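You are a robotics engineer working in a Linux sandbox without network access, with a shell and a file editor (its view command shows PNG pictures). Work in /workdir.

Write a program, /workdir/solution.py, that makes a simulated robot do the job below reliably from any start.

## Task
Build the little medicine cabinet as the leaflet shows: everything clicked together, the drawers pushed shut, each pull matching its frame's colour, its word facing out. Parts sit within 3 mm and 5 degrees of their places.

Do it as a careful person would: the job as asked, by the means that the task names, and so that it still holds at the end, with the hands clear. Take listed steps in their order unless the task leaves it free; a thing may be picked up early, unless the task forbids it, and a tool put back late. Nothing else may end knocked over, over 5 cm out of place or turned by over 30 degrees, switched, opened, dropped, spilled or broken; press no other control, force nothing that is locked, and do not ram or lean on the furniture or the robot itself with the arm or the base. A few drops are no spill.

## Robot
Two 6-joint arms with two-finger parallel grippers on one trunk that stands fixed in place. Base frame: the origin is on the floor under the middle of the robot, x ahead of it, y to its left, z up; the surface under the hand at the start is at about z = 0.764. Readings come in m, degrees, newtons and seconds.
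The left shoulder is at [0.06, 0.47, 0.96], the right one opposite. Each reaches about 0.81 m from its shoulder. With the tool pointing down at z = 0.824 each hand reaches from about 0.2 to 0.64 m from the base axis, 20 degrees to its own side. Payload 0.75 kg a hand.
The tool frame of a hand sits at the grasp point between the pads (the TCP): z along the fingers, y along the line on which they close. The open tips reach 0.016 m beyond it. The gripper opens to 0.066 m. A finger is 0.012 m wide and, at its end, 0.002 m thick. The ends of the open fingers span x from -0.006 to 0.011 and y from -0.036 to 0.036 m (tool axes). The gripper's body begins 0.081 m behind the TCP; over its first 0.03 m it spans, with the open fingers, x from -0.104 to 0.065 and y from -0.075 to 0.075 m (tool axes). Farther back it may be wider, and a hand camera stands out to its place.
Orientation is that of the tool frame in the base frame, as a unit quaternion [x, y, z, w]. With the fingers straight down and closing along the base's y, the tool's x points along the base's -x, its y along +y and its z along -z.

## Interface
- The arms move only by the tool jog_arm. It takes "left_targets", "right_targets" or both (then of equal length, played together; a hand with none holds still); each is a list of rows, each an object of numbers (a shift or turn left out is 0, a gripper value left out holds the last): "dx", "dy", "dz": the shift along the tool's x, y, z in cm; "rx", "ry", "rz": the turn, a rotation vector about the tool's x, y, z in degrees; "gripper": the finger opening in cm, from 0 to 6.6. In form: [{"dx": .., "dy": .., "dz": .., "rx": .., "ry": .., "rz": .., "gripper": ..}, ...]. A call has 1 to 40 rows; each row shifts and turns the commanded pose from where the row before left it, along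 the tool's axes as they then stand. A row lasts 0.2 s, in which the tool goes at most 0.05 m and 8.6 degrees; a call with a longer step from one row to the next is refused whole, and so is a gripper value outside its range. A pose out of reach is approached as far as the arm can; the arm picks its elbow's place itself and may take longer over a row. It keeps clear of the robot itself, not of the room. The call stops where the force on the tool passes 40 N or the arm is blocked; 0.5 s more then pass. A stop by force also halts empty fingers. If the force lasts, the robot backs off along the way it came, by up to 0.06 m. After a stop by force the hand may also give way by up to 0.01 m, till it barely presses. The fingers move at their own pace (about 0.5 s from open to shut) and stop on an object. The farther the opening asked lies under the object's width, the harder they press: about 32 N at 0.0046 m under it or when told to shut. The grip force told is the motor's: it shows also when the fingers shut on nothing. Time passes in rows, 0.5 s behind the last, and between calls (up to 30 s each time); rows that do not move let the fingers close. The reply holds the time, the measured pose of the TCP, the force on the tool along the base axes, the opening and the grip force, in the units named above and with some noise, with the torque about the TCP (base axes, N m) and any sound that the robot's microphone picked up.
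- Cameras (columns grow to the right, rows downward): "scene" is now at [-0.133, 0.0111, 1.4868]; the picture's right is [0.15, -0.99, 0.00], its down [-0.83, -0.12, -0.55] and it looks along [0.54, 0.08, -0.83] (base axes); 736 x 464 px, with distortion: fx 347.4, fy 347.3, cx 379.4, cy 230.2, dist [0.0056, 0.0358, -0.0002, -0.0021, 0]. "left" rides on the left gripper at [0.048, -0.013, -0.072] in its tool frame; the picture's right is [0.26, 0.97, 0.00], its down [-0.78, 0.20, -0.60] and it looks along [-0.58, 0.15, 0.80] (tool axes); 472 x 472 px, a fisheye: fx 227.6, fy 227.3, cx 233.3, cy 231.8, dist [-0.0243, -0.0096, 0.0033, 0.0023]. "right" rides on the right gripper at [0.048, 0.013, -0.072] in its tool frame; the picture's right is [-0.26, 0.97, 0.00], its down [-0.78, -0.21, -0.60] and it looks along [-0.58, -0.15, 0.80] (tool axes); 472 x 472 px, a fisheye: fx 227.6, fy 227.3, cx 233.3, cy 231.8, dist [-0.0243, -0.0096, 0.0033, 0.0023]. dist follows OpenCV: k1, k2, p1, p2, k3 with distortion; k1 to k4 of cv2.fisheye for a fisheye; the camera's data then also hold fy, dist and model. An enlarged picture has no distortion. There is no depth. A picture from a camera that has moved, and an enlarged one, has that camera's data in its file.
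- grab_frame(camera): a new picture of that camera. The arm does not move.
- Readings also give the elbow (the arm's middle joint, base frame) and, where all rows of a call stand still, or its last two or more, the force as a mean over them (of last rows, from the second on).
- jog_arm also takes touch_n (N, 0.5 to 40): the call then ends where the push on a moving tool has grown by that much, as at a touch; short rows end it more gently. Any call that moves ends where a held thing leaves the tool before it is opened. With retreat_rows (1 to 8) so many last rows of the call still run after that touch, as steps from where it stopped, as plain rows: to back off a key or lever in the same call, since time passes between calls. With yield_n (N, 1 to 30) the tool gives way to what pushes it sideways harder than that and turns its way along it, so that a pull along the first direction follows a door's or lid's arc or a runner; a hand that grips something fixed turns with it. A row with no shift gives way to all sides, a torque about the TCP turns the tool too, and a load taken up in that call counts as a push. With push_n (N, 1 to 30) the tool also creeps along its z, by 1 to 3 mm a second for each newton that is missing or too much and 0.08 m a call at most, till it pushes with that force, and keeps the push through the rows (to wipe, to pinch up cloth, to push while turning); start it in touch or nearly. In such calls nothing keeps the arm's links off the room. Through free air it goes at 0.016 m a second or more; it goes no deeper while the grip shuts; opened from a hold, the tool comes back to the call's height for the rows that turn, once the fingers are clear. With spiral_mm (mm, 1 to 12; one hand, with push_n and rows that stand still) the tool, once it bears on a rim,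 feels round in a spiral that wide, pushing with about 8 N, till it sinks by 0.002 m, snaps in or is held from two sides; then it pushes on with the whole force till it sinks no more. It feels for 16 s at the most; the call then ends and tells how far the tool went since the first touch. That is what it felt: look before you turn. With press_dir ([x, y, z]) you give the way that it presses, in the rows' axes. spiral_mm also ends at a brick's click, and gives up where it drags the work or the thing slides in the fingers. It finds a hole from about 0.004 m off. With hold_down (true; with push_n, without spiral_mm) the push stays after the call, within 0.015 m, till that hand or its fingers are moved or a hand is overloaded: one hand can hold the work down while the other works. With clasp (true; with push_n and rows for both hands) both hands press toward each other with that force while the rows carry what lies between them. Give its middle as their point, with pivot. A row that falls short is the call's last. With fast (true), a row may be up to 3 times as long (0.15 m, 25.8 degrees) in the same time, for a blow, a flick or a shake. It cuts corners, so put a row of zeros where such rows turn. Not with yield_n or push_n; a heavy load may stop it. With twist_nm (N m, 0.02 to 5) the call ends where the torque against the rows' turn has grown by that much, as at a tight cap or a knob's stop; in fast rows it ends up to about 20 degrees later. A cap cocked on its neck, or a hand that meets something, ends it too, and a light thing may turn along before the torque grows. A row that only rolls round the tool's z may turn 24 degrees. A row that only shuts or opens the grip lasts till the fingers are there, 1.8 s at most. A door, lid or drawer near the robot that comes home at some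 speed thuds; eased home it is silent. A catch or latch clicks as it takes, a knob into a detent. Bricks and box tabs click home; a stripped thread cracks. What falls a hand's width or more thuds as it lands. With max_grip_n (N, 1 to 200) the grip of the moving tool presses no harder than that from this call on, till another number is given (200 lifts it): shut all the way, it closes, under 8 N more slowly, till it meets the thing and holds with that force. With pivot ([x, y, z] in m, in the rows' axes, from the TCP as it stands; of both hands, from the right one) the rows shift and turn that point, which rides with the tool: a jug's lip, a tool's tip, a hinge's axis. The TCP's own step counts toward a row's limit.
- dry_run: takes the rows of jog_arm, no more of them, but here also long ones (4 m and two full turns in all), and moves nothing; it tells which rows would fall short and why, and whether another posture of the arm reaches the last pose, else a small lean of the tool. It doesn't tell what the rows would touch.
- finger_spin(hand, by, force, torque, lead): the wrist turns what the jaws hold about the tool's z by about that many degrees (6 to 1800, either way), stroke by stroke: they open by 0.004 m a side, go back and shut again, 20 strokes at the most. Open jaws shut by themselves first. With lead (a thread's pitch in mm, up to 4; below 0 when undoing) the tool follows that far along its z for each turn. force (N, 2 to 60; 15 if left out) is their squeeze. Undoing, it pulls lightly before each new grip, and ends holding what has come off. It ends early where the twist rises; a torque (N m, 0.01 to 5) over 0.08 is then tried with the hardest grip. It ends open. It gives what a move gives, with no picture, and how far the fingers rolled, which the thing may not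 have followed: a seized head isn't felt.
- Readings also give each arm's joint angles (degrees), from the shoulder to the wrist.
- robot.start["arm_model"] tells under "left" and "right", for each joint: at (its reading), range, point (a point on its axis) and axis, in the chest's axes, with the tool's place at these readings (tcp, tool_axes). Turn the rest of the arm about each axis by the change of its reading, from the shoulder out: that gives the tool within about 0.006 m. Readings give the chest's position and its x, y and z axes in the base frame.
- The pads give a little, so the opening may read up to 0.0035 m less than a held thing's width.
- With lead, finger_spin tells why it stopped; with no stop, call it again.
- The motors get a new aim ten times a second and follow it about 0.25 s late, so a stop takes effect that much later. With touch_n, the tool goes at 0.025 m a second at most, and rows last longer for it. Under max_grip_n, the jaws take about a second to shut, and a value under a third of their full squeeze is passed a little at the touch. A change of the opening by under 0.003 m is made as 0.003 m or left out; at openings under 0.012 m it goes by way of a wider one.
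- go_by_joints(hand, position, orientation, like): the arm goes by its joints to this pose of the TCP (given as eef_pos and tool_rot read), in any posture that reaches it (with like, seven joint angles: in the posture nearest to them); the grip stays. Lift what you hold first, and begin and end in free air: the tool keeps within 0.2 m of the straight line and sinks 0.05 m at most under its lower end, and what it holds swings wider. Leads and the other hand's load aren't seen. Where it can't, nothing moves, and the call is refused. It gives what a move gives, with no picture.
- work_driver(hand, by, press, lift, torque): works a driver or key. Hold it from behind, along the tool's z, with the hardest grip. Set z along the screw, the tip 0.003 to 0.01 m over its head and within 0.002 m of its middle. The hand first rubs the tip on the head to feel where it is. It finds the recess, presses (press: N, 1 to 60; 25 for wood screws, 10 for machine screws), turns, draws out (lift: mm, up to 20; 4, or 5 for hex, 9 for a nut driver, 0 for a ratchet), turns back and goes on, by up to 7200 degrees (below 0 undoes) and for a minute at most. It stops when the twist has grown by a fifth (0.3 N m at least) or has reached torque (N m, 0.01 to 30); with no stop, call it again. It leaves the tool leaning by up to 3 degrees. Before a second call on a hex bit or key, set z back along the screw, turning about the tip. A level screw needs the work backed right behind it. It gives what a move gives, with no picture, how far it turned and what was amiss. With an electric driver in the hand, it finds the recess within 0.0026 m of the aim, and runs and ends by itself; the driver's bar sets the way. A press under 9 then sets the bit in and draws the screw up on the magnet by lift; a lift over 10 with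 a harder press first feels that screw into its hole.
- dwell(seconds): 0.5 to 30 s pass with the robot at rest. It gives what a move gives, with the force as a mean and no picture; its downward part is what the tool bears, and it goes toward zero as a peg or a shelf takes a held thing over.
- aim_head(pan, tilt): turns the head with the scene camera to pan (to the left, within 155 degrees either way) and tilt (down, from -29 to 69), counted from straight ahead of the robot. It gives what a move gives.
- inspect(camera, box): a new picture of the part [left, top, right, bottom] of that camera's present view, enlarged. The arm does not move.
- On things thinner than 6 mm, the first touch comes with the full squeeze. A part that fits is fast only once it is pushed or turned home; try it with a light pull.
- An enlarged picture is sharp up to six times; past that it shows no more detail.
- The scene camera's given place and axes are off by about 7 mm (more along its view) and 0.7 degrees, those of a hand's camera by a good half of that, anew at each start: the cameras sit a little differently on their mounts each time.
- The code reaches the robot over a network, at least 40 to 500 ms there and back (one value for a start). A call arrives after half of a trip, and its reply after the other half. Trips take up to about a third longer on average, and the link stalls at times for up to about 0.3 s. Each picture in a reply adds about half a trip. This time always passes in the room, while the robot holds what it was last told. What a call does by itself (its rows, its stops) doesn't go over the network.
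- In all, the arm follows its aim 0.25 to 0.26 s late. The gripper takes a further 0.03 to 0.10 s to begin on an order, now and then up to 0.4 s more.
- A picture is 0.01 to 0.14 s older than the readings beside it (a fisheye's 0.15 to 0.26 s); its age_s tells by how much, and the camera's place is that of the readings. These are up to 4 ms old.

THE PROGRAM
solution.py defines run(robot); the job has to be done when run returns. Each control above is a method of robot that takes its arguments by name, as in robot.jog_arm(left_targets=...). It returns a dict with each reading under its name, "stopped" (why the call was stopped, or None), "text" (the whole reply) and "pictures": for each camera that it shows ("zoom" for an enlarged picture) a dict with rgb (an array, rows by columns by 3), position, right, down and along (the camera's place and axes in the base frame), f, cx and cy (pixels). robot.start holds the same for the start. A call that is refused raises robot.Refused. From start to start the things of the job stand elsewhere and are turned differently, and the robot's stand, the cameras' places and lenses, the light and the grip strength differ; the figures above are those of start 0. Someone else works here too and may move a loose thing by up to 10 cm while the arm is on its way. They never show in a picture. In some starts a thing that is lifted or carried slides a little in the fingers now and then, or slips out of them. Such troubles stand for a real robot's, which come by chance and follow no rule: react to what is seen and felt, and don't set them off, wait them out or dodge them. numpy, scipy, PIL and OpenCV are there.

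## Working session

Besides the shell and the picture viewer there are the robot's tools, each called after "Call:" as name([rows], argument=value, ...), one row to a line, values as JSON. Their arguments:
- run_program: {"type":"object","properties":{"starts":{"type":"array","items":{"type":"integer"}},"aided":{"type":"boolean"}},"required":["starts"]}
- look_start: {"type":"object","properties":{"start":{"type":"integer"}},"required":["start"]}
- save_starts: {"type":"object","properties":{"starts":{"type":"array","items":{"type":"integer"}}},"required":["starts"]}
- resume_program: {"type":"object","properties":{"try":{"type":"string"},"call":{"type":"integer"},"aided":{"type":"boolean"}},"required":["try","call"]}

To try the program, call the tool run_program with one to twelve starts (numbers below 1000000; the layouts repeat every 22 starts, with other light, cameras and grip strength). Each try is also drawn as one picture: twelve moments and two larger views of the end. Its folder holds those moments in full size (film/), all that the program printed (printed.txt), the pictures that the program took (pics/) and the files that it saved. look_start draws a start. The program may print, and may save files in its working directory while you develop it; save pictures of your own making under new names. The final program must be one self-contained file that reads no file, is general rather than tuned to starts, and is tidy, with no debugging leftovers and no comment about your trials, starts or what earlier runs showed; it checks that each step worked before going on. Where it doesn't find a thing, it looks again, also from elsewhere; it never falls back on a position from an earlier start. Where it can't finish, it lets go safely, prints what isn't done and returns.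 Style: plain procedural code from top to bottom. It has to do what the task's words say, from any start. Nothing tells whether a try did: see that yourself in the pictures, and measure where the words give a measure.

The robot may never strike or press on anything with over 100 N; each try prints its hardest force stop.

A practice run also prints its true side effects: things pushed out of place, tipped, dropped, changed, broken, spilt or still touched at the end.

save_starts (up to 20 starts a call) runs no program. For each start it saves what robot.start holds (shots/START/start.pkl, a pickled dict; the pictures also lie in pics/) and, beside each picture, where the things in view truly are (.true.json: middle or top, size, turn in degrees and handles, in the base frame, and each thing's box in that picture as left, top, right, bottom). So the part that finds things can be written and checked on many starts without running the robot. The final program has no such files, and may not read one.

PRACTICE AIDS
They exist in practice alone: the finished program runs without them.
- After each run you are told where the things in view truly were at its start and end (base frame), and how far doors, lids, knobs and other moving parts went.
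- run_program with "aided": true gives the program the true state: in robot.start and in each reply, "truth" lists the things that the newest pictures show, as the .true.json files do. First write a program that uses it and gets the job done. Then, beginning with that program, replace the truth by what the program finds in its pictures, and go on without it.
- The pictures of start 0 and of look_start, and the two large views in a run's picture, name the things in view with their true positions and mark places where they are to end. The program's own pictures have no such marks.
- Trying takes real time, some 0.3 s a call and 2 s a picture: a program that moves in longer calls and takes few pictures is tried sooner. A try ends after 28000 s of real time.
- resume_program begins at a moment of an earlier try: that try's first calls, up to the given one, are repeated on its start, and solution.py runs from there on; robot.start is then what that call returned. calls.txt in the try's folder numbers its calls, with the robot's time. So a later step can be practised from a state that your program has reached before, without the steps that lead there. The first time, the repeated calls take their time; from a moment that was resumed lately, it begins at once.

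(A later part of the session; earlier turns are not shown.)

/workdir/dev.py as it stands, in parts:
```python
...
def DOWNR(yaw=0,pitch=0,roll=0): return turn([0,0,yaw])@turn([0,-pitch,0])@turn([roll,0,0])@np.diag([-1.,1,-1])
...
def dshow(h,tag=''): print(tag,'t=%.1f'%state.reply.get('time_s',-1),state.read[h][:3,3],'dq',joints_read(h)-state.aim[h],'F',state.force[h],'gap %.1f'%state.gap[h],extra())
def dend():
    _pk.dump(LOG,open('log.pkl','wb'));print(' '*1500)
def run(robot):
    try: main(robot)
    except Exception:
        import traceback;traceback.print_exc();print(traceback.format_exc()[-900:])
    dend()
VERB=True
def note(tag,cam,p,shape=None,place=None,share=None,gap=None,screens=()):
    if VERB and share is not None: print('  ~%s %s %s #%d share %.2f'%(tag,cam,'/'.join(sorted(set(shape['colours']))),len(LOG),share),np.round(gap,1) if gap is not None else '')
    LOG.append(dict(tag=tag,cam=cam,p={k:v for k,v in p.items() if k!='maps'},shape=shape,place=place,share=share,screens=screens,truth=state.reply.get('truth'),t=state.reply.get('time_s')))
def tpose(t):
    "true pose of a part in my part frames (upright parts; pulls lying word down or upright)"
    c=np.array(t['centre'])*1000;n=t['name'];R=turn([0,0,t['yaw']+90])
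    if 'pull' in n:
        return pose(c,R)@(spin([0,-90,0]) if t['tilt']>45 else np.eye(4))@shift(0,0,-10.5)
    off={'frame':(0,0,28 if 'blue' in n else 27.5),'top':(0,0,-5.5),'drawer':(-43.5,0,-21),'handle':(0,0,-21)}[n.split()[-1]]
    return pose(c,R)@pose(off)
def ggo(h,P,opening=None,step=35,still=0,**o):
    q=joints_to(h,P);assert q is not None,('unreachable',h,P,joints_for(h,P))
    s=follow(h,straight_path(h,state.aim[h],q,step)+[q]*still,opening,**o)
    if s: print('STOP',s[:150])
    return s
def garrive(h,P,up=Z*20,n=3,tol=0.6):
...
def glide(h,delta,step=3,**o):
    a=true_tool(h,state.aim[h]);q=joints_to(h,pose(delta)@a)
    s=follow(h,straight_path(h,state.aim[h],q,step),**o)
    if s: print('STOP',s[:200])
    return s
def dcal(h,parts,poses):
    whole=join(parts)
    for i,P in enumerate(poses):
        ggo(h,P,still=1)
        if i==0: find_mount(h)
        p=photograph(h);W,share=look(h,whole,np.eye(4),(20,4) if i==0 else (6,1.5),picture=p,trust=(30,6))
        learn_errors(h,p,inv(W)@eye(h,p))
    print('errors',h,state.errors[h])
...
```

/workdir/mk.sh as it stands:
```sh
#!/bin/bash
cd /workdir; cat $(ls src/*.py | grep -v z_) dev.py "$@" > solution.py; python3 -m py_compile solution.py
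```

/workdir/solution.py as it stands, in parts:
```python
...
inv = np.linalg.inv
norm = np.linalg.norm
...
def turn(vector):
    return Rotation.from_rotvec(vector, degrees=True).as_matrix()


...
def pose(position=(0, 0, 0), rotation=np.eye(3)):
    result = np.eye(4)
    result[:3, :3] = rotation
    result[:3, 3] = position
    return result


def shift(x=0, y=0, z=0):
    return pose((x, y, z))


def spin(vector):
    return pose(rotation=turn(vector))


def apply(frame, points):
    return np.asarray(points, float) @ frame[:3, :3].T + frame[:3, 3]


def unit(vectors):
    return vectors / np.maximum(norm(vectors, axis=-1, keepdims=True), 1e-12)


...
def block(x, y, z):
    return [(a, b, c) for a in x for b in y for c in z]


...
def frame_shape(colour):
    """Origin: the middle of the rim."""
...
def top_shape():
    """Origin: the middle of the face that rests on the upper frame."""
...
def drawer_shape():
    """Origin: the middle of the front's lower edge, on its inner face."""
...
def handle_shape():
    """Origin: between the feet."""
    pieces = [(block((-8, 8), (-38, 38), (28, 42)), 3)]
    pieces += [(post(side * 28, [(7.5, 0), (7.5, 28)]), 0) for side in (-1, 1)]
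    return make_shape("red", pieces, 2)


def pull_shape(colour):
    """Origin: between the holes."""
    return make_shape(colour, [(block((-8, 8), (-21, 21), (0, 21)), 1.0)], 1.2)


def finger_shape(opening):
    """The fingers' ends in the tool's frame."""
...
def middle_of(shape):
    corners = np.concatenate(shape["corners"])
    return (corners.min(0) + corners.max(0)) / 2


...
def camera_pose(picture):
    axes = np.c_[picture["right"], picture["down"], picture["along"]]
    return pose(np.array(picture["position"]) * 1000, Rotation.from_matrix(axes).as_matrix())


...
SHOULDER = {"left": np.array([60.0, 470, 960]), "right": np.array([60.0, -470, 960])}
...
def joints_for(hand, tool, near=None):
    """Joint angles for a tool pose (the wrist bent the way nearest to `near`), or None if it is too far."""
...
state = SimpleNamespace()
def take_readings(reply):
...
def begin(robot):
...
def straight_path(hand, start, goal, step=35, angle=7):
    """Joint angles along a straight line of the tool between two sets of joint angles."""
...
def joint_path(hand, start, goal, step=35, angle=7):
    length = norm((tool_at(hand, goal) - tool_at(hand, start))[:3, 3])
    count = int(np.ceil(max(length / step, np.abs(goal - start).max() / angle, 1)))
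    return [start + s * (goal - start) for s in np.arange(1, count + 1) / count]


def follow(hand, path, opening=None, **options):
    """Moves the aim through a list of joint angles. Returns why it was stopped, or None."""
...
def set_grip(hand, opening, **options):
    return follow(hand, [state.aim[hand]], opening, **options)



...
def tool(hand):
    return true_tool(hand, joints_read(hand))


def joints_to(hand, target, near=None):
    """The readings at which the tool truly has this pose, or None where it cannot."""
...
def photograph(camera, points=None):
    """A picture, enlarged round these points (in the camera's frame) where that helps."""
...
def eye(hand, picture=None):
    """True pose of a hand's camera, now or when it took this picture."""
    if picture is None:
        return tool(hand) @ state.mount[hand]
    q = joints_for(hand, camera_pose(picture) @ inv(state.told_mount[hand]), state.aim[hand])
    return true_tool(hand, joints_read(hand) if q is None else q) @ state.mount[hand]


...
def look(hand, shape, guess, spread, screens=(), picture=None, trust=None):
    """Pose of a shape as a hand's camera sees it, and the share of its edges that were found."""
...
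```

Call:
run_program(starts=[0,1,2,3,4,5,6,7,8,9,10,11], aided=true)

```text
start 0: the program ran to its end; ended at 2 s after 2 calls; force stops 0; side effects: none; picture: runs/012_start0/film.png
truly, at the start (base frame, m): blue drawer frame middle [0.445, 0.22, 0.801], turned -90.0 degrees; small drawer middle [0.34, 0.515, 0.794], turned -90.0 degrees; small drawer middle [0.34, 0.37, 0.794], turned -90.0 degrees; small drawer middle [0.34, 0.07, 0.794], turned -90.0 degrees; green drawer frame middle [0.505, 0.37, 0.8], turned -90.0 degrees; yellow drawer frame middle [0.505, 0.515, 0.8], turned -90.0 degrees; cabinet top middle [0.505, 0.07, 0.783], turned -90.0 degrees; carrying handle middle [0.54, -0.07, 0.794], turned -90.0 degrees; blue drawer pull middle [0.274, -0.076, 0.781], turned 165.0 degrees; green drawer pull middle [0.488, -0.024, 0.781], turned 57.0 degrees; yellow drawer pull middle [0.414, -0.082, 0.781], turned 6.0 degrees; medicine cabinet kit board middle [0.415, 0.22, 0.768], turned -90.0 degrees; medicine cabinet leaflet middle [0.707, 0.207, 0.897], turned -92.0 degrees
truly, at the end (base frame, m): blue drawer frame middle [0.445, 0.22, 0.801], turned -90.0 degrees; small drawer middle [0.34, 0.515, 0.794], turned -90.0 degrees; small drawer middle [0.34, 0.37, 0.794], turned -90.0 degrees; small drawer middle [0.34, 0.07, 0.794], turned -90.0 degrees; green drawer frame middle [0.505, 0.37, 0.8], turned -90.0 degrees; yellow drawer frame middle [0.505, 0.515, 0.8], turned -90.0 degrees; cabinet top middle [0.505, 0.07, 0.783], turned -90.0 degrees; carrying handle middle [0.54, -0.07, 0.794], turned -90.0 degrees; blue drawer pull middle [0.274, -0.076, 0.781], turned 165.0 degrees; green drawer pull middle [0.488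, -0.024, 0.781], turned 57.0 degrees; yellow drawer pull middle [0.414, -0.082, 0.781], turned 6.0 degrees; medicine cabinet kit board middle [0.415, 0.22, 0.768], turned -90.0 degrees; medicine cabinet leaflet middle [0.707, 0.207, 0.897], turned -92.0 degrees
^^^^^^^^^^^^^^^^^^^^^^^^^^^^^^^^^^^^^^^^^^^
  File "solution.py", line 635, in dgo
    assert qs,('unreachable',h,P,joints_for(h,P))
           ^^
AssertionError: ('unreachable', 'right', array([[  -1. ,    0. ,    0. ,  351.9],
       [   0. ,    1. ,    0. ,   -6. ],
       [   0. ,    0. ,   -1. , 1080. ],
       [   0. ,    0. ,    0. ,    1. ]]), None)
Traceback (most recent call last):
  File "solution.py", line 665, in run
    try: main(robot)
         ~~~~^^^^^^^
  File "solution.py", line 714, in main
    dgo(h,pose(state.read[h][:3,3]*(1,1,0)+(0,0,1080),DOWNR()));dgo(h,pose((300,470*s,1080),DOWNR()))
    ~~~^^^^^^^^^^^^^^^^^^^^^^^^^^^^^^^^^^^^^^^^^^^^^^^^^^^^^^^^
  File "solution.py", line 635, in dgo
    assert qs,('unreachable',h,P,joints_for(h,P))
           ^^
AssertionError: ('unreachable', 'right', array([[  -1. ,    0. ,    0. ,  351.9],
       [   0. ,    1. ,    0. ,   -6. ],
       [   0. ,    0. ,   -1. , 1080. ],
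       [   0. ,    0. ,    0. ,    1. ]]), None)

start 1: the program ran to its end; ended at 3 s after 2 calls; force stops 0; side effects: none; picture: runs/012_start1/film.png
truly, at the start (base frame, m): blue drawer frame middle [0.443, 0.213, 0.801], turned -90.0 degrees; small drawer middle [0.339, 0.508, 0.794], turned -90.0 degrees; small drawer middle [0.338, 0.363, 0.794], turned -90.0 degrees; small drawer middle [0.338, 0.063, 0.794], turned -90.0 degrees; green drawer frame middle [0.503, 0.363, 0.8], turned -90.0 degrees; yellow drawer frame middle [0.503, 0.508, 0.8], turned -90.0 degrees; cabinet top middle [0.503, 0.063, 0.783], turned -90.0 degrees; carrying handle middle [0.538, -0.077, 0.794], turned -90.0 degrees; blue drawer pull middle [0.373, -0.124, 0.781], turned 134.0 degrees; green drawer pull middle [0.373, -0.023, 0.781], turned -29.0 degrees; yellow drawer pull middle [0.278, -0.112, 0.781], turned 81.0 degrees; medicine cabinet kit board middle [0.413, 0.213, 0.768], turned -90.0 degrees; medicine cabinet leaflet middle [0.7, 0.235, 0.897], turned -91.0 degrees
truly, at the end (base frame, m): blue drawer frame middle [0.443, 0.213, 0.801], turned -90.0 degrees; small drawer middle [0.339, 0.508, 0.794], turned -90.0 degrees; small drawer middle [0.338, 0.363, 0.794], turned -90.0 degrees; small drawer middle [0.338, 0.063, 0.794], turned -90.0 degrees; green drawer frame middle [0.503, 0.363, 0.8], turned -90.0 degrees; yellow drawer frame middle [0.503, 0.508, 0.8], turned -90.0 degrees; cabinet top middle [0.503, 0.063, 0.783], turned -90.0 degrees; carrying handle middle [0.538, -0.077, 0.794], turned -90.0 degrees; blue drawer pull middle [0.373, -0.124, 0.781], turned 134.0 degrees; green drawer pull middle [0.373, -0.023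, 0.781], turned -29.0 degrees; yellow drawer pull middle [0.278, -0.112, 0.781], turned 81.0 degrees; medicine cabinet kit board middle [0.413, 0.213, 0.768], turned -90.0 degrees
^^^^^^^^^^^^^^^^^^^^^^^^^^^^^^^^^^^^^^^^^^^
  File "solution.py", line 635, in dgo
    assert qs,('unreachable',h,P,joints_for(h,P))
           ^^
AssertionError: ('unreachable', 'right', array([[  -1. ,    0. ,    0. ,  351.6],
       [   0. ,    1. ,    0. ,  -15.7],
       [   0. ,    0. ,   -1. , 1080. ],
       [   0. ,    0. ,    0. ,    1. ]]), None)
Traceback (most recent call last):
  File "solution.py", line 665, in run
    try: main(robot)
         ~~~~^^^^^^^
  File "solution.py", line 714, in main
    dgo(h,pose(state.read[h][:3,3]*(1,1,0)+(0,0,1080),DOWNR()));dgo(h,pose((300,470*s,1080),DOWNR()))
    ~~~^^^^^^^^^^^^^^^^^^^^^^^^^^^^^^^^^^^^^^^^^^^^^^^^^^^^^^^^
  File "solution.py", line 635, in dgo
    assert qs,('unreachable',h,P,joints_for(h,P))
           ^^
AssertionError: ('unreachable', 'right', array([[  -1. ,    0. ,    0. ,  351.6],
       [   0. ,    1. ,    0. ,  -15.7],
       [   0. ,    0. ,   -1. , 1080. ],
       [   0. ,    0. ,    0. ,    1. ]]), None)

start 2: the program ran to its end; ended at 3 s after 2 calls; force stops 0; side effects: none; picture: runs/012_start2/film.png
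truly, at the start (base frame, m): blue drawer frame middle [0.445, 0.22, 0.801], turned -90.0 degrees; small drawer middle [0.341, 0.515, 0.794], turned -90.0 degrees; small drawer middle [0.34, 0.37, 0.794], turned -90.0 degrees; small drawer middle [0.334, 0.06, 0.794], turned 7.0 degrees; green drawer frame middle [0.505, 0.37, 0.8], turned -90.0 degrees; yellow drawer frame middle [0.505, 0.515, 0.8], turned -90.0 degrees; cabinet top middle [0.496, 0.061, 0.783], turned -143.0 degrees; carrying handle middle [0.54, -0.07, 0.794], turned -90.0 degrees; blue drawer pull middle [0.404, -0.117, 0.781], turned 158.0 degrees; green drawer pull middle [0.472, -0.091, 0.781], turned 61.0 degrees; yellow drawer pull middle [0.262, -0.09, 0.781], turned -102.0 degrees; medicine cabinet kit board middle [0.415, 0.22, 0.768], turned -90.0 degrees
truly, at the end (base frame, m): blue drawer frame middle [0.445, 0.22, 0.801], turned -90.0 degrees; small drawer middle [0.341, 0.515, 0.794], turned -90.0 degrees; small drawer middle [0.34, 0.37, 0.794], turned -90.0 degrees; small drawer middle [0.334, 0.06, 0.794], turned 7.0 degrees; green drawer frame middle [0.505, 0.37, 0.8], turned -90.0 degrees; yellow drawer frame middle [0.505, 0.515, 0.8], turned -90.0 degrees; cabinet top middle [0.496, 0.061, 0.783], turned -143.0 degrees; carrying handle middle [0.54, -0.07, 0.794], turned -90.0 degrees; blue drawer pull middle [0.404, -0.117, 0.781], turned 158.0 degrees; green drawer pull middle [0.472, -0.091, 0.781], turned 61.0 degrees; yellow drawer pull middle [0.262, -0.09, 0.781], turned -102.0 degrees; medicine cabinet kit board middle [0.415, 0.22, 0.768], turned -90.0 degrees; medicine cabinet leaflet middle [0.705, 0.22, 0.897], turned -90.0 degrees
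^^^^^^^^^^^^^^^^^^^^^^^^^^^^^^^^^^^^^^^^^^^
  File "solution.py", line 635, in dgo
    assert qs,('unreachable',h,P,joints_for(h,P))
           ^^
AssertionError: ('unreachable', 'right', array([[  -1. ,    0. ,    0. ,  351.4],
       [   0. ,    1. ,    0. ,  -28.4],
       [   0. ,    0. ,   -1. , 1080. ],
       [   0. ,    0. ,    0. ,    1. ]]), None)
Traceback (most recent call last):
  File "solution.py", line 665, in run
    try: main(robot)
         ~~~~^^^^^^^
  File "solution.py", line 714, in main
    dgo(h,pose(state.read[h][:3,3]*(1,1,0)+(0,0,1080),DOWNR()));dgo(h,pose((300,470*s,1080),DOWNR()))
    ~~~^^^^^^^^^^^^^^^^^^^^^^^^^^^^^^^^^^^^^^^^^^^^^^^^^^^^^^^^
  File "solution.py", line 635, in dgo
    assert qs,('unreachable',h,P,joints_for(h,P))
           ^^
AssertionError: ('unreachable', 'right', array([[  -1. ,    0. ,    0. ,  351.4],
       [   0. ,    1. ,    0. ,  -28.4],
       [   0. ,    0. ,   -1. , 1080. ],
       [   0. ,    0. ,    0. ,    1. ]]), None)

start 3: the program ran to its end; ended at 3 s after 2 calls; force stops 0; side effects: none; picture: runs/012_start3/film.png
truly, at the start (base frame, m): blue drawer frame middle [0.445, 0.22, 0.801], turned -90.0 degrees; small drawer middle [0.34, 0.515, 0.794], turned -90.0 degrees; small drawer middle [0.34, 0.37, 0.794], turned -90.0 degrees; small drawer middle [0.34, 0.07, 0.794], turned -90.0 degrees; green drawer frame middle [0.505, 0.37, 0.8], turned -90.0 degrees; yellow drawer frame middle [0.505, 0.515, 0.8], turned -90.0 degrees; cabinet top middle [0.505, 0.07, 0.783], turned -90.0 degrees; carrying handle middle [0.54, -0.07, 0.794], turned -90.0 degrees; blue drawer pull middle [0.419, -0.043, 0.781], turned -48.0 degrees; green drawer pull middle [0.487, -0.108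, 0.781], turned -54.0 degrees; yellow drawer pull middle [0.283, -0.094, 0.781], turned 108.0 degrees; medicine cabinet kit board middle [0.415, 0.22, 0.768], turned -90.0 degrees; medicine cabinet leaflet middle [0.703, 0.21, 0.897], turned -92.0 degrees
truly, at the end (base frame, m): blue drawer frame middle [0.445, 0.22, 0.801], turned -90.0 degrees; small drawer middle [0.34, 0.515, 0.794], turned -90.0 degrees; small drawer middle [0.34, 0.37, 0.794], turned -90.0 degrees; small drawer middle [0.34, 0.07, 0.794], turned -90.0 degrees; green drawer frame middle [0.505, 0.37, 0.8], turned -90.0 degrees; yellow drawer frame middle [0.505, 0.515, 0.8], turned -90.0 degrees; cabinet top middle [0.505, 0.07, 0.783], turned -90.0 degrees; carrying handle middle [0.54, -0.07, 0.794], turned -90.0 degrees; blue drawer pull middle [0.419, -0.043, 0.781], turned -48.0 degrees; green drawer pull middle [0.487, -0.108, 0.781], turned -54.0 degrees; yellow drawer pull middle [0.283, -0.094, 0.781], turned 108.0 degrees; medicine cabinet kit board middle [0.415, 0.22, 0.768], turned -90.0 degrees
^^^^^^^^^^^^^^^^^^^^^^^^^^^^^^^^^^^^^^^^^^^
  File "solution.py", line 635, in dgo
    assert qs,('unreachable',h,P,joints_for(h,P))
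           ^^
AssertionError: ('unreachable', 'right', array([[  -1. ,    0. ,    0. ,  288.1],
       [   0. ,    1. ,    0. ,    2.3],
       [   0. ,    0. ,   -1. , 1080. ],
       [   0. ,    0. ,    0. ,    1. ]]), None)
Traceback (most recent call last):
  File "solution.py", line 665, in run
    try: main(robot)
         ~~~~^^^^^^^
  File "solution.py", line 714, in main
    dgo(h,pose(state.read[h][:3,3]*(1,1,0)+(0,0,1080),DOWNR()));dgo(h,pose((300,470*s,1080),DOWNR()))
    ~~~^^^^^^^^^^^^^^^^^^^^^^^^^^^^^^^^^^^^^^^^^^^^^^^^^^^^^^^^
  File "solution.py", line 635, in dgo
    assert qs,('unreachable',h,P,joints_for(h,P))
           ^^
AssertionError: ('unreachable', 'right', array([[  -1. ,    0. ,    0. ,  288.1],
       [   0. ,    1. ,    0. ,    2.3],
       [   0. ,    0. ,   -1. , 1080. ],
       [   0. ,    0. ,    0. ,    1. ]]), None)

start 4: the program ran to its end; ended at 9 s after 6 calls; force stops 0; side effects: none; picture: runs/012_start4/film.png
truly, at the start (base frame, m): blue drawer frame middle [0.445, 0.12, 0.801], turned -90.0 degrees; small drawer middle [0.34, 0.415, 0.794], turned -90.0 degrees; small drawer middle [0.34, 0.27, 0.794], turned -90.0 degrees; small drawer middle [0.302, -0.056, 0.794], turned -178.0 degrees; green drawer frame middle [0.505, 0.27, 0.8], turned -90.0 degrees; yellow drawer frame middle [0.505, 0.415, 0.8], turned -90.0 degrees; cabinet top middle [0.505, -0.03, 0.783], turned -90.0 degrees; carrying handle middle [0.54, -0.17, 0.794], turned -90.0 degrees; blue drawer pull middle [0.393, -0.079, 0.781], turned 136.0 degrees; green drawer pull middle [0.445, -0.128, 0.781], turned 76.0 degrees; yellow drawer pull middle [0.306, -0.183, 0.781], turned -108.0 degrees; medicine cabinet kit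 board middle [0.415, 0.12, 0.768], turned -90.0 degrees; medicine cabinet leaflet middle [0.704, 0.134, 0.897], turned -89.0 degrees
truly, at the end (base frame, m): blue drawer frame middle [0.445, 0.12, 0.801], turned -90.0 degrees; small drawer middle [0.34, 0.415, 0.794], turned -90.0 degrees; small drawer middle [0.34, 0.27, 0.794], turned -90.0 degrees; small drawer middle [0.302, -0.056, 0.794], turned -178.0 degrees; green drawer frame middle [0.505, 0.27, 0.8], turned -90.0 degrees; yellow drawer frame middle [0.505, 0.415, 0.8], turned -90.0 degrees; cabinet top middle [0.505, -0.03, 0.783], turned -90.0 degrees; carrying handle middle [0.54, -0.17, 0.794], turned -90.0 degrees; blue drawer pull middle [0.393, -0.079, 0.781], turned 136.0 degrees; green drawer pull middle [0.445, -0.128, 0.781], turned 76.0 degrees; yellow drawer pull middle [0.306, -0.183, 0.781], turned -108.0 degrees; yellow t-shirt middle [0.377, -0.527, 0.775], its own corners (two of the hem, then the upper outer ends) [[0.486, -0.5, 0.777], [0.485, -0.575, 0.772], [0.406, -0.594, 0.773], [0.406, -0.464, 0.775]], the middle of its top edge [0.488, -0.523, 0.773], 29% lying open; right tool box catch middle [0.638, -0.527, 0.896], turned to 0.0 degrees (shut 0.0, open 100.0)
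truly, parts that move: right tool box catch turns from 0 (shut) to 100 (open) degrees: 0 at the start, 0 to 0 on the way, 0 at the end
Traceback (most recent call last):
  File "solution.py", line 665, in run
    try: main(robot)
         ~~~~^^^^^^^
  File "solution.py", line 717, in main
    b=tr('board')[0];c=np.array(b['centre'])*1000
      ~~~~~~~~~~~^^^
IndexError: list index out of range
Traceback (most recent call last):
  File "solution.py", line 665, in run
    try: main(robot)
         ~~~~^^^^^^^
  File "solution.py", line 717, in main
    b=tr('board')[0];c=np.array(b['centre'])*1000
      ~~~~~~~~~~~^^^
IndexError: list index out of range

start 5: the program ran to its end; ended at 3 s after 2 calls; force stops 0; side effects: none; picture: runs/012_start5/film.png
truly, at the start (base frame, m): blue drawer frame middle [0.445, 0.22, 0.801], turned -90.0 degrees; small drawer middle [0.34, 0.515, 0.794], turned -90.0 degrees; small drawer middle [0.34, 0.37, 0.794], turned -90.0 degrees; small drawer middle [0.291, 0.044, 0.794], turned 176.0 degrees; green drawer frame middle [0.505, 0.37, 0.8], turned -90.0 degrees; yellow drawer frame middle [0.505, 0.515, 0.8], turned -90.0 degrees; cabinet top middle [0.505, 0.07, 0.783], turned -90.0 degrees; carrying handle middle [0.54, -0.07, 0.794], turned -90.0 degrees; blue drawer pull middle [0.411, 0.062, 0.781], turned 1.0 degrees; green drawer pull middle [0.41, 0.02, 0.781], turned -4.0 degrees; yellow drawer pull middle [0.404, -0.071, 0.781], turned 116.0 degrees; medicine cabinet kit board middle [0.415, 0.22, 0.768], turned -90.0 degrees; medicine cabinet leaflet middle [0.706, 0.23, 0.897], turned -89.0 degrees
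truly, at the end (base frame, m): blue drawer frame middle [0.445, 0.22, 0.801], turned -90.0 degrees; small drawer middle [0.34, 0.515, 0.794], turned -90.0 degrees; small drawer middle [0.34, 0.37, 0.794], turned -90.0 degrees; small drawer middle [0.291, 0.044, 0.794], turned 176.0 degrees; green drawer frame middle [0.505, 0.37, 0.8], turned -90.0 degrees; yellow drawer frame middle [0.505, 0.515, 0.8], turned -90.0 degrees; cabinet top middle [0.505, 0.07, 0.783], turned -90.0 degrees; carrying handle middle [0.54, -0.07, 0.794], turned -90.0 degrees; blue drawer pull middle [0.411, 0.062, 0.781], turned 1.0 degrees; green drawer pull middle [0.41, 0.02, 0.781], turned -4.0 degrees; yellow drawer pull middle [0.404, -0.071, 0.781], turned 116.0 degrees; medicine cabinet kit board middle [0.415, 0.22, 0.768], turned -90.0 degrees
^^^^^^^^^^^^^^^^^^^^^^^^^^^^^^^^^^^^^^^^^^^
  File "solution.py", line 635, in dgo
    assert qs,('unreachable',h,P,joints_for(h,P))
           ^^
AssertionError: ('unreachable', 'right', array([[  -1. ,    0. ,    0. ,  289. ],
       [   0. ,    1. ,    0. ,    5.2],
       [   0. ,    0. ,   -1. , 1080. ],
       [   0. ,    0. ,    0. ,    1. ]]), None)
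Traceback (most recent call last):
  File "solution.py", line 665, in run
    try: main(robot)
         ~~~~^^^^^^^
  File "solution.py", line 714, in main
    dgo(h,pose(state.read[h][:3,3]*(1,1,0)+(0,0,1080),DOWNR()));dgo(h,pose((300,470*s,1080),DOWNR()))
    ~~~^^^^^^^^^^^^^^^^^^^^^^^^^^^^^^^^^^^^^^^^^^^^^^^^^^^^^^^^
  File "solution.py", line 635, in dgo
    assert qs,('unreachable',h,P,joints_for(h,P))
           ^^
AssertionError: ('unreachable', 'right', array([[  -1. ,    0. ,    0. ,  289. ],
       [   0. ,    1. ,    0. ,    5.2],
       [   0. ,    0. ,   -1. , 1080. ],
       [   0. ,    0. ,    0. ,    1. ]]), None)

start 6: the program ran to its end; ended at 2 s after 2 calls; force stops 0; side effects: none; picture: runs/012_start6/film.png
truly, at the start (base frame, m): blue drawer frame middle [0.439, 0.227, 0.801], turned -90.0 degrees; small drawer middle [0.335, 0.522, 0.794], turned -90.0 degrees; small drawer middle [0.334, 0.377, 0.794], turned -90.0 degrees; small drawer middle [0.282, 0.052, 0.794], turned -172.0 degrees; green drawer frame middle [0.499, 0.377, 0.8], turned -90.0 degrees; yellow drawer frame middle [0.499, 0.522, 0.8], turned -90.0 degrees; cabinet top middle [0.439, 0.079, 0.783], turned 177.0 degrees; carrying handle middle [0.533, -0.063, 0.794], turned -90.0 degrees; blue drawer pull middle [0.323, -0.132, 0.781], turned 25.0 degrees; green drawer pull middle [0.397, -0.074, 0.781], turned -153.0 degrees; yellow drawer pull middle [0.491, -0.08, 0.781], turned -61.0 degrees; medicine cabinet kit board middle [0.409, 0.227, 0.768], turned -90.0 degrees; medicine cabinet leaflet middle [0.701, 0.185, 0.897], turned -92.0 degrees
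truly, at the end (base frame, m): blue drawer frame middle [0.439, 0.227, 0.801], turned -90.0 degrees; small drawer middle [0.335, 0.522, 0.794], turned -90.0 degrees; small drawer middle [0.334, 0.377, 0.794], turned -90.0 degrees; small drawer middle [0.282, 0.052, 0.794], turned -172.0 degrees; green drawer frame middle [0.499, 0.377, 0.8], turned -90.0 degrees; yellow drawer frame middle [0.499, 0.522, 0.8], turned -90.0 degrees; cabinet top middle [0.439, 0.079, 0.783], turned 177.0 degrees; carrying handle middle [0.533, -0.063, 0.794], turned -90.0 degrees; blue drawer pull middle [0.323, -0.132, 0.781], turned 25.0 degrees; green drawer pull middle [0.397, -0.074, 0.781], turned -153.0 degrees; yellow drawer pull middle [0.491, -0.08, 0.781], turned -61.0 degrees; medicine cabinet kit board middle [0.409, 0.227, 0.768], turned -90.0 degrees; medicine cabinet leaflet middle [0.701, 0.185, 0.897], turned -92.0 degrees
^^^^^^^^^^^^^^^^^^^^^^^^^^^^^^^^^^^^^^^^^^^
  File "solution.py", line 635, in dgo
    assert qs,('unreachable',h,P,joints_for(h,P))
           ^^
AssertionError: ('unreachable', 'right', array([[  -1. ,    0. ,    0. ,  352.2],
       [   0. ,    1. ,    0. ,   -2.1],
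       [   0. ,    0. ,   -1. , 1080. ],
       [   0. ,    0. ,    0. ,    1. ]]), None)
Traceback (most recent call last):
  File "solution.py", line 665, in run
    try: main(robot)
         ~~~~^^^^^^^
  File "solution.py", line 714, in main
    dgo(h,pose(state.read[h][:3,3]*(1,1,0)+(0,0,1080),DOWNR()));dgo(h,pose((300,470*s,1080),DOWNR()))
    ~~~^^^^^^^^^^^^^^^^^^^^^^^^^^^^^^^^^^^^^^^^^^^^^^^^^^^^^^^^
  File "solution.py", line 635, in dgo
    assert qs,('unreachable',h,P,joints_for(h,P))
           ^^
AssertionError: ('unreachable', 'right', array([[  -1. ,    0. ,    0. ,  352.2],
       [   0. ,    1. ,    0. ,   -2.1],
       [   0. ,    0. ,   -1. , 1080. ],
       [   0. ,    0. ,    0. ,    1. ]]), None)

start 7: the program ran to its end; ended at 2 s after 2 calls; force stops 0; side effects: none; picture: runs/012_start7/film.png
truly, at the start (base frame, m): blue drawer frame middle [0.443, 0.222, 0.801], turned -90.0 degrees; small drawer middle [0.339, 0.517, 0.794], turned -90.0 degrees; small drawer middle [0.339, 0.372, 0.794], turned -90.0 degrees; small drawer middle [0.307, 0.06, 0.794], turned 63.0 degrees; green drawer frame middle [0.503, 0.372, 0.8], turned -90.0 degrees; yellow drawer frame middle [0.503, 0.517, 0.8], turned -90.0 degrees; cabinet top middle [0.503, 0.072, 0.783], turned -90.0 degrees; carrying handle middle [0.538, -0.068, 0.794], turned -90.0 degrees; blue drawer pull middle [0.374, -0.103, 0.781], turned -123.0 degrees; green drawer pull middle [0.413, -0.051, 0.781], turned 157.0 degrees; yellow drawer pull middle [0.326, -0.12, 0.781], turned -96.0 degrees; medicine cabinet kit board middle [0.413, 0.222, 0.768], turned -90.0 degrees; medicine cabinet leaflet middle [0.705, 0.22, 0.897], turned -90.0 degrees
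truly, at the end (base frame, m): blue drawer frame middle [0.443, 0.222, 0.801], turned -90.0 degrees; small drawer middle [0.339, 0.517, 0.794], turned -90.0 degrees; small drawer middle [0.339, 0.372, 0.794], turned -90.0 degrees; small drawer middle [0.307, 0.06, 0.794], turned 63.0 degrees; green drawer frame middle [0.503, 0.372, 0.8], turned -90.0 degrees; yellow drawer frame middle [0.503, 0.517, 0.8], turned -90.0 degrees; cabinet top middle [0.503, 0.072, 0.783], turned -90.0 degrees; carrying handle middle [0.538, -0.068, 0.794], turned -90.0 degrees; blue drawer pull middle [0.374, -0.103, 0.781], turned -123.0 degrees; green drawer pull middle [0.413, -0.051, 0.781], turned 157.0 degrees; yellow drawer pull middle [0.326, -0.12, 0.781], turned -96.0 degrees; medicine cabinet kit board middle [0.413, 0.222, 0.768], turned -90.0 degrees; medicine cabinet leaflet middle [0.705, 0.22, 0.897], turned -90.0 degrees
^^^^^^^^^^^^^^^^^^^^^^^^^^^^^^^^^^^^^^^^^^^
  File "solution.py", line 635, in dgo
    assert qs,('unreachable',h,P,joints_for(h,P))
           ^^
AssertionError: ('unreachable', 'right', array([[  -1. ,    0. ,    0. ,  353.5],
       [   0. ,    1. ,    0. ,    0.6],
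       [   0. ,    0. ,   -1. , 1080. ],
       [   0. ,    0. ,    0. ,    1. ]]), None)
Traceback (most recent call last):
  File "solution.py", line 665, in run
    try: main(robot)
         ~~~~^^^^^^^
  File "solution.py", line 714, in main
    dgo(h,pose(state.read[h][:3,3]*(1,1,0)+(0,0,1080),DOWNR()));dgo(h,pose((300,470*s,1080),DOWNR()))
    ~~~^^^^^^^^^^^^^^^^^^^^^^^^^^^^^^^^^^^^^^^^^^^^^^^^^^^^^^^^
  File "solution.py", line 635, in dgo
    assert qs,('unreachable',h,P,joints_for(h,P))
           ^^
AssertionError: ('unreachable', 'right', array([[  -1. ,    0. ,    0. ,  353.5],
       [   0. ,    1. ,    0. ,    0.6],
       [   0. ,    0. ,   -1. , 1080. ],
       [   0. ,    0. ,    0. ,    1. ]]), None)

start 8: the program ran to its end; ended at 8 s after 6 calls; force stops 0; side effects: none; picture: runs/012_start8/film.png
truly, at the start (base frame, m): blue drawer frame middle [0.445, 0.12, 0.801], turned -90.0 degrees; small drawer middle [0.34, 0.415, 0.794], turned -90.0 degrees; small drawer middle [0.34, 0.27, 0.794], turned -90.0 degrees; small drawer middle [0.34, -0.03, 0.794], turned -90.0 degrees; green drawer frame middle [0.505, 0.27, 0.8], turned -90.0 degrees; yellow drawer frame middle [0.505, 0.415, 0.8], turned -90.0 degrees; cabinet top middle [0.507, -0.039, 0.783], turned 14.0 degrees; carrying handle middle [0.54, -0.17, 0.794], turned -90.0 degrees; blue drawer pull middle [0.423, -0.205, 0.781], turned -15.0 degrees; green drawer pull middle [0.321, -0.137, 0.781], turned 134.0 degrees; yellow drawer pull middle [0.342, -0.193, 0.781], turned -166.0 degrees; medicine cabinet kit board middle [0.415, 0.12, 0.768], turned -90.0 degrees; medicine cabinet leaflet middle [0.705, 0.12, 0.897], turned -90.0 degrees
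truly, at the end (base frame, m): blue drawer frame middle [0.445, 0.12, 0.801], turned -90.0 degrees; small drawer middle [0.34, 0.415, 0.794], turned -90.0 degrees; small drawer middle [0.34, 0.27, 0.794], turned -90.0 degrees; small drawer middle [0.34, -0.03, 0.794], turned -90.0 degrees; green drawer frame middle [0.505, 0.27, 0.8], turned -90.0 degrees; yellow drawer frame middle [0.505, 0.415, 0.8], turned -90.0 degrees; cabinet top middle [0.507, -0.039, 0.783], turned 14.0 degrees; carrying handle middle [0.54, -0.17, 0.794], turned -90.0 degrees; blue drawer pull middle [0.423, -0.205, 0.781], turned -15.0 degrees; green drawer pull middle [0.321, -0.137, 0.781], turned 134.0 degrees; yellow drawer pull middle [0.342, -0.193, 0.781], turned -166.0 degrees; yellow t-shirt middle [0.376, -0.528, 0.775], its own corners (two of the hem, then the upper outer ends) [[0.486, -0.5, 0.777], [0.485, -0.575, 0.772], [0.406, -0.594, 0.773], [0.406, -0.464, 0.775]], the middle of its top edge [0.488, -0.523, 0.773], 29% lying open; right tool box catch middle [0.638, -0.527, 0.896], turned to 0.0 degrees (shut 0.0, open 100.0)
truly, parts that move: right tool box catch turns from 0 (shut) to 100 (open) degrees: 0 at the start, 0 to 0 on the way, 0 at the end
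Traceback (most recent call last):
  File "solution.py", line 665, in run
    try: main(robot)
         ~~~~^^^^^^^
  File "solution.py", line 717, in main
    b=tr('board')[0];c=np.array(b['centre'])*1000
      ~~~~~~~~~~~^^^
IndexError: list index out of range
Traceback (most recent call last):
  File "solution.py", line 665, in run
    try: main(robot)
         ~~~~^^^^^^^
  File "solution.py", line 717, in main
    b=tr('board')[0];c=np.array(b['centre'])*1000
      ~~~~~~~~~~~^^^
IndexError: list index out of range

start 9: the program ran to its end; ended at 14 s after 18 calls; force stops 0; side effects: none; picture: runs/012_start9/film.png
truly, at the start (base frame, m): blue drawer frame middle [0.445, 0.22, 0.801], turned -90.0 degrees; small drawer middle [0.34, 0.515, 0.794], turned -90.0 degrees; small drawer middle [0.34, 0.37, 0.794], turned -90.0 degrees; small drawer middle [0.324, 0.057, 0.794], turned -20.0 degrees; green drawer frame middle [0.505, 0.37, 0.8], turned -90.0 degrees; yellow drawer frame middle [0.505, 0.515, 0.8], turned -90.0 degrees; cabinet top middle [0.505, 0.07, 0.783], turned -90.0 degrees; carrying handle middle [0.54, -0.07, 0.794], turned -90.0 degrees; blue drawer pull middle [0.369, -0.066, 0.781], turned -90.0 degrees; green drawer pull middle [0.42, -0.126, 0.781], turned 49.0 degrees; yellow drawer pull middle [0.309, -0.131, 0.781], turned -164.0 degrees; medicine cabinet kit board middle [0.415, 0.22, 0.768], turned -90.0 degrees
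truly, at the end (base frame, m): blue drawer frame middle [0.445, 0.22, 0.801], turned -90.0 degrees; small drawer middle [0.34, 0.515, 0.794], turned -90.0 degrees; small drawer middle [0.34, 0.37, 0.794], turned -90.0 degrees; small drawer middle [0.324, 0.057, 0.794], turned -20.0 degrees; green drawer frame middle [0.505, 0.37, 0.8], turned -90.0 degrees; yellow drawer frame middle [0.505, 0.515, 0.8], turned -90.0 degrees; cabinet top middle [0.505, 0.07, 0.783], turned -90.0 degrees; carrying handle middle [0.54, -0.07, 0.794], turned -90.0 degrees; blue drawer pull middle [0.369, -0.066, 0.781], turned -90.0 degrees; green drawer pull middle [0.42, -0.126, 0.781], turned 49.0 degrees; yellow drawer pull middle [0.309, -0.131, 0.781], turned -164.0 degrees; yellow t-shirt middle [0.377, -0.427, 0.775], its own corners (two of the hem, then the upper outer ends) [[0.486, -0.4, 0.777], [0.485, -0.475, 0.772], [0.406, -0.494, 0.773], [0.406, -0.364, 0.775]], the middle of its top edge [0.488, -0.423, 0.773], 29% lying open; right tool box catch middle [0.638, -0.427, 0.896], turned to 0.0 degrees (shut 0.0, open 100.0); medicine cabinet kit board middle [0.415, 0.22, 0.768], turned -90.0 degrees
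truly, parts that move: right tool box catch turns from 0 (shut) to 100 (open) degrees: 0 at the start, 0 to 0 on the way, 0 at the end
Traceback (most recent call last):
  File "solution.py", line 665, in run
    try: main(robot)
         ~~~~^^^^^^^
  File "solution.py", line 721, in main
    r=np.array(t['size']).max()*500+20
               ~^^^^^^^^
KeyError: 'size'
Traceback (most recent call last):
  File "solution.py", line 665, in run
    try: main(robot)
         ~~~~^^^^^^^
  File "solution.py", line 721, in main
    r=np.array(t['size']).max()*500+20
               ~^^^^^^^^
KeyError: 'size'

start 10: the program ran to its end; ended at 8 s after 6 calls; force stops 0; side effects: none; picture: runs/012_start10/film.png
truly, at the start (base frame, m): blue drawer frame middle [0.445, 0.12, 0.801], turned -90.0 degrees; small drawer middle [0.34, 0.415, 0.794], turned -90.0 degrees; small drawer middle [0.34, 0.27, 0.794], turned -90.0 degrees; small drawer middle [0.34, -0.03, 0.794], turned -90.0 degrees; green drawer frame middle [0.505, 0.27, 0.8], turned -90.0 degrees; yellow drawer frame middle [0.505, 0.415, 0.8], turned -90.0 degrees; cabinet top middle [0.505, -0.03, 0.783], turned -90.0 degrees; carrying handle middle [0.54, -0.17, 0.794], turned -90.0 degrees; blue drawer pull middle [0.345, -0.141, 0.781], turned -147.0 degrees; green drawer pull middle [0.471, -0.19, 0.781], turned -147.0 degrees; yellow drawer pull middle [0.304, -0.192, 0.781], turned -14.0 degrees; medicine cabinet kit board middle [0.415, 0.12, 0.768], turned -90.0 degrees; medicine cabinet leaflet middle [0.705, 0.12, 0.897], turned -90.0 degrees
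truly, at the end (base frame, m): blue drawer frame middle [0.445, 0.12, 0.801], turned -90.0 degrees; small drawer middle [0.34, 0.415, 0.794], turned -90.0 degrees; small drawer middle [0.34, 0.27, 0.794], turned -90.0 degrees; small drawer middle [0.34, -0.03, 0.794], turned -90.0 degrees; green drawer frame middle [0.505, 0.27, 0.8], turned -90.0 degrees; yellow drawer frame middle [0.505, 0.415, 0.8], turned -90.0 degrees; cabinet top middle [0.505, -0.03, 0.783], turned -90.0 degrees; carrying handle middle [0.54, -0.17, 0.794], turned -90.0 degrees; blue drawer pull middle [0.345, -0.141, 0.781], turned -147.0 degrees; green drawer pull middle [0.471, -0.19, 0.781], turned -147.0 degrees; yellow drawer pull middle [0.304, -0.192, 0.781], turned -14.0 degrees; yellow t-shirt middle [0.377, -0.527, 0.775], its own corners (two of the hem, then the upper outer ends) [[0.486, -0.5, 0.777], [0.485, -0.575, 0.772], [0.406, -0.594, 0.773], [0.406, -0.464, 0.775]], the middle of its top edge [0.488, -0.523, 0.773], 29% lying open; right tool box catch middle [0.638, -0.527, 0.896], turned to 0.0 degrees (shut 0.0, open 100.0)
truly, parts that move: right tool box catch turns from 0 (shut) to 100 (open) degrees: 0 at the start, 0 to 0 on the way, 0 at the end
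Traceback (most recent call last):
  File "solution.py", line 665, in run
    try: main(robot)
         ~~~~^^^^^^^
  File "solution.py", line 717, in main
    b=tr('board')[0];c=np.array(b['centre'])*1000
      ~~~~~~~~~~~^^^
IndexError: list index out of range
Traceback (most recent call last):
  File "solution.py", line 665, in run
    try: main(robot)
         ~~~~^^^^^^^
  File "solution.py", line 717, in main
    b=tr('board')[0];c=np.array(b['centre'])*1000
      ~~~~~~~~~~~^^^
IndexError: list index out of range

start 11: the program ran to its end; ended at 16 s after 18 calls; force stops 0; side effects: none; picture: runs/012_start11/film.png
truly, at the start (base frame, m): blue drawer frame middle [0.445, 0.22, 0.801], turned -90.0 degrees; small drawer middle [0.341, 0.515, 0.794], turned -90.0 degrees; small drawer middle [0.34, 0.37, 0.794], turned -90.0 degrees; small drawer middle [0.334, 0.05, 0.794], turned -132.0 degrees; green drawer frame middle [0.505, 0.37, 0.8], turned -90.0 degrees; yellow drawer frame middle [0.505, 0.515, 0.8], turned -90.0 degrees; cabinet top middle [0.505, 0.07, 0.783], turned -90.0 degrees; carrying handle middle [0.54, -0.07, 0.794], turned -90.0 degrees; blue drawer pull middle [0.408, -0.119, 0.781], turned -85.0 degrees; green drawer pull middle [0.483, -0.133, 0.781], turned -33.0 degrees; yellow drawer pull middle [0.313, -0.138, 0.781], turned 85.0 degrees; medicine cabinet kit board middle [0.415, 0.22, 0.768], turned -90.0 degrees; medicine cabinet leaflet middle [0.707, 0.247, 0.897], turned -91.0 degrees
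truly, at the end (base frame, m): blue drawer frame middle [0.445, 0.22, 0.801], turned -90.0 degrees; small drawer middle [0.341, 0.515, 0.794], turned -90.0 degrees; small drawer middle [0.34, 0.37, 0.794], turned -90.0 degrees; small drawer middle [0.334, 0.05, 0.794], turned -132.0 degrees; green drawer frame middle [0.505, 0.37, 0.8], turned -90.0 degrees; yellow drawer frame middle [0.505, 0.515, 0.8], turned -90.0 degrees; cabinet top middle [0.505, 0.07, 0.783], turned -90.0 degrees; carrying handle middle [0.54, -0.07, 0.794], turned -90.0 degrees; blue drawer pull middle [0.408, -0.119, 0.781], turned -85.0 degrees; green drawer pull middle [0.483, -0.133, 0.781], turned -33.0 degrees; yellow drawer pull middle [0.313, -0.138, 0.781], turned 85.0 degrees; yellow t-shirt middle [0.376, -0.428, 0.775], its own corners (two of the hem, then the upper outer ends) [[0.486, -0.4, 0.777], [0.485, -0.475, 0.772], [0.406, -0.494, 0.773], [0.406, -0.364, 0.775]], the middle of its top edge [0.488, -0.423, 0.773], 29% lying open; right tool box catch middle [0.638, -0.427, 0.896], turned to 0.0 degrees (shut 0.0, open 100.0); medicine cabinet kit board middle [0.415, 0.22, 0.768], turned -90.0 degrees
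truly, parts that move: right tool box catch turns from 0 (shut) to 100 (open) degrees: 0 at the start, 0 to 0 on the way, 0 at the end
Traceback (most recent call last):
  File "solution.py", line 665, in run
    try: main(robot)
         ~~~~^^^^^^^
  File "solution.py", line 721, in main
    r=np.array(t['size']).max()*500+20
               ~^^^^^^^^
KeyError: 'size'
Traceback (most recent call last):
  File "solution.py", line 665, in run
    try: main(robot)
         ~~~~^^^^^^^
  File "solution.py", line 721, in main
    r=np.array(t['size']).max()*500+20
               ~^^^^^^^^
KeyError: 'size'
```

```bash
cd /workdir
python3 - <<'E'
import re
s=open('/workdir/dev.py').read()
s=s.replace("import traceback;traceback.print_exc();print(traceback.format_exc()[-900:])\n    dend()","import traceback;traceback.print_exc();dend();print(traceback.format_exc()[-300:]);return\n    dend()")
s+='''
def dpark(h):
    follow(h,joint_path(h,state.aim[h],joints_for(h,pose((300,SHOULDER[h][1],1080),DOWNR()))))
SH={'blue drawer frame':frame_shape('blue'),'green drawer frame':frame_shape('green'),'yellow drawer frame':frame_shape('yellow'),'cabinet top':top_shape(),'small drawer':drawer_shape(),'carrying handle':handle_shape(),
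 'blue drawer pull':pull_shape('blue'),'green drawer pull':pull_shape('green'),'yellow drawer pull':pull_shape('yellow')}
'''
open('/workdir/dev.py','w').write(s)
E
cat > e8.py <<'E'
def aimcam(h,P,d,dist,flip=0):
    "tool poses whose camera looks at P along d"
    best=None;m=state.mount[h]
    for roll in range(0,360,15):
        z=unit(np.array(d,float));x=unit(np.cross(z,(0.01,0.02,1)));C=pose(P-z*dist,np.c_[x,np.cross(z,x),z])@spin([0,0,roll]);T=C@inv(m)
        q=joints_to(h,T)
        if q is None or abs(q[4])<15: continue
        c=np.abs(q-state.aim[h]).sum()*0.2-0.0*norm(T[:3,3]-P)+100*(T[:3,2]@(0,1,0) if h=='left' else 0)
        if T[2,3]<860: continue
        if best is None or c<best[0]: best=c,q
    return None if best is None else best[1]
def present(name,G,gap,size):
    h='right';sh=SH[name];W=tpose(TR[name])
    if (W@G)[0,0]>0: G=G@spin([0,0,180])
    ggo(h,shift(z=70)@W@G,gap,still=1);W,_=look(h,sh,W,(8,4),trust=(20,3))
    garrive(h,W@G,Z*35,n=2);set_grip(h,0);dshow(h,'gripped');qg=state.aim[h].copy()
    glide(h,Z*90,20);glide(h,Z*0);qu=state.aim[h].copy()
    Hd,_=look(h,sh,tool(h)@inv(G),(3,4));G=inv(Hd)@tool(h)
    q=joints_to(h,pose((330,-60,1000),turn([80,0,0])@DOWNR()));follow(h,joint_path(h,qu,q)+[q]*2)
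    c=apply(tool(h)@inv(G),middle_of(sh));ql=state.aim['left'].copy()
    for d in((0,-1,0),(0.2,-1,-0.9),(0.9,-1,0),(-0.6,-1,0.2)):
        q=aimcam('left',c,d,max(150,size*1.6))
        if q is None: print('no view',d);continue
        follow('left',joint_path('left',state.aim['left'],q)+[q]*2)
        p=photograph('left',apply(inv(eye('left')),c+np.array(block(*[(-size/2,size/2)]*3))*0.8))
        note(name,'left',p,sh,inv(eye('left',p))@tool(h)@inv(G))
    follow('left',joint_path('left',state.aim['left'],ql))
    follow(h,joint_path(h,state.aim[h],qu));follow(h,straight_path(h,qu,qg,10)+[qg]);set_grip(h,gap);follow(h,straight_path(h,qg,qu))
def main(robot):
    global TR
    begin(robot);dpark('left');dpark('right')
    take_readings(robot.aim_head(pan=14,tilt=50));state.lens['scene']=photograph('scene');TR={t['name']:t for t in state.reply['truth']}
    parts=[(SH[t['name']],tpose(t)) for t in state.reply['truth'] if t['name'] in SH and 'pull' not in t['name']]
    dcal('left',parts,[pose((330,330,940),DOWNR(0,-10)),pose((400,200,930),DOWNR(70,0)),pose((250,200,920),DOWNR(0,25))]);dpark('left')
    dcal('right',parts,[pose((330,-30,900),DOWNR(0,-10,15)),pose((420,-40,900),DOWNR(70,0,0)@turn([0,0,0])),pose((280,0,900),DOWNR(0,25,15))])
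    present('yellow drawer pull',pose((-6,0,10.5),np.c_[Z,Y,-X])@shift(-3.5,0,-15.5),56,50)
    present('carrying handle',pose((0,0,26),DOWNR(90))@shift(-3.5,0,-16),36,90)
    # hand shape
    h='right';C=inv(camera_pose(state.lens['scene']))
    for roll in(0,90,180):
        q=joints_to(h,pose((330,0,900),turn([80,0,0])@DOWNR(roll-90)));follow(h,joint_path(h,state.aim[h],q)+[q]*2,66 if roll else 10)
        p=photograph('scene',apply(C@tool(h),block((-110,110),(-80,80),(-260,20))));note('hand','scene',p,finger_shape(state.gap[h]),C@tool(h))
E
./mk.sh e8.py; python3 - <<'E'
import sys;sys.path.insert(0,'/workdir')
from solution import *
for P in [pose((330,-30,900),DOWNR(0,-10,15)),pose((420,-40,900),DOWNR(70,0,0)),pose((280,0,900),DOWNR(0,25,15)),pose((330,-60,1000),turn([80,0,0])@DOWNR())]+[pose((330,0,900),turn([80,0,0])@DOWNR(r-90)) for r in (0,90,180)]+[pose((540,-70,880),DOWNR(90))]: print(joints_for('right',P))
E
```

```text
[51.99 31.63 76.68 18.5  66.77 46.7 ]
[ 50.06  47.5   46.15   0.    86.35 -19.94]
[ 71.68  23.38  93.78 -26.72  42.92  84.9 ]
[ 38.31  12.83 120.17 110.53  55.6  -45.93]
[ 45.35  32.67 112.32 124.42  57.03  28.73]
[ 45.35  32.67 112.32 124.42  57.03 -61.27]
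[  45.35   32.67  112.32  124.42   57.03 -151.27]
None
```

```bash
cd /workdir && sed -i 's/pose((330,330,940)/pose((330,230,940)/; s/pose((400,200,930)/pose((400,100,930)/; s/pose((250,200,920)/pose((250,100,920)/; s/pose((330,-30,900)/pose((330,-110,900)/; s/pose((420,-40,900)/pose((420,-120,900)/; s/pose((280,0,900)/pose((280,-80,900)/; s/pose((330,0,900),turn/pose((330,0,950),turn/' e8.py && ./mk.sh e8.py
```

```text
(no output)
```

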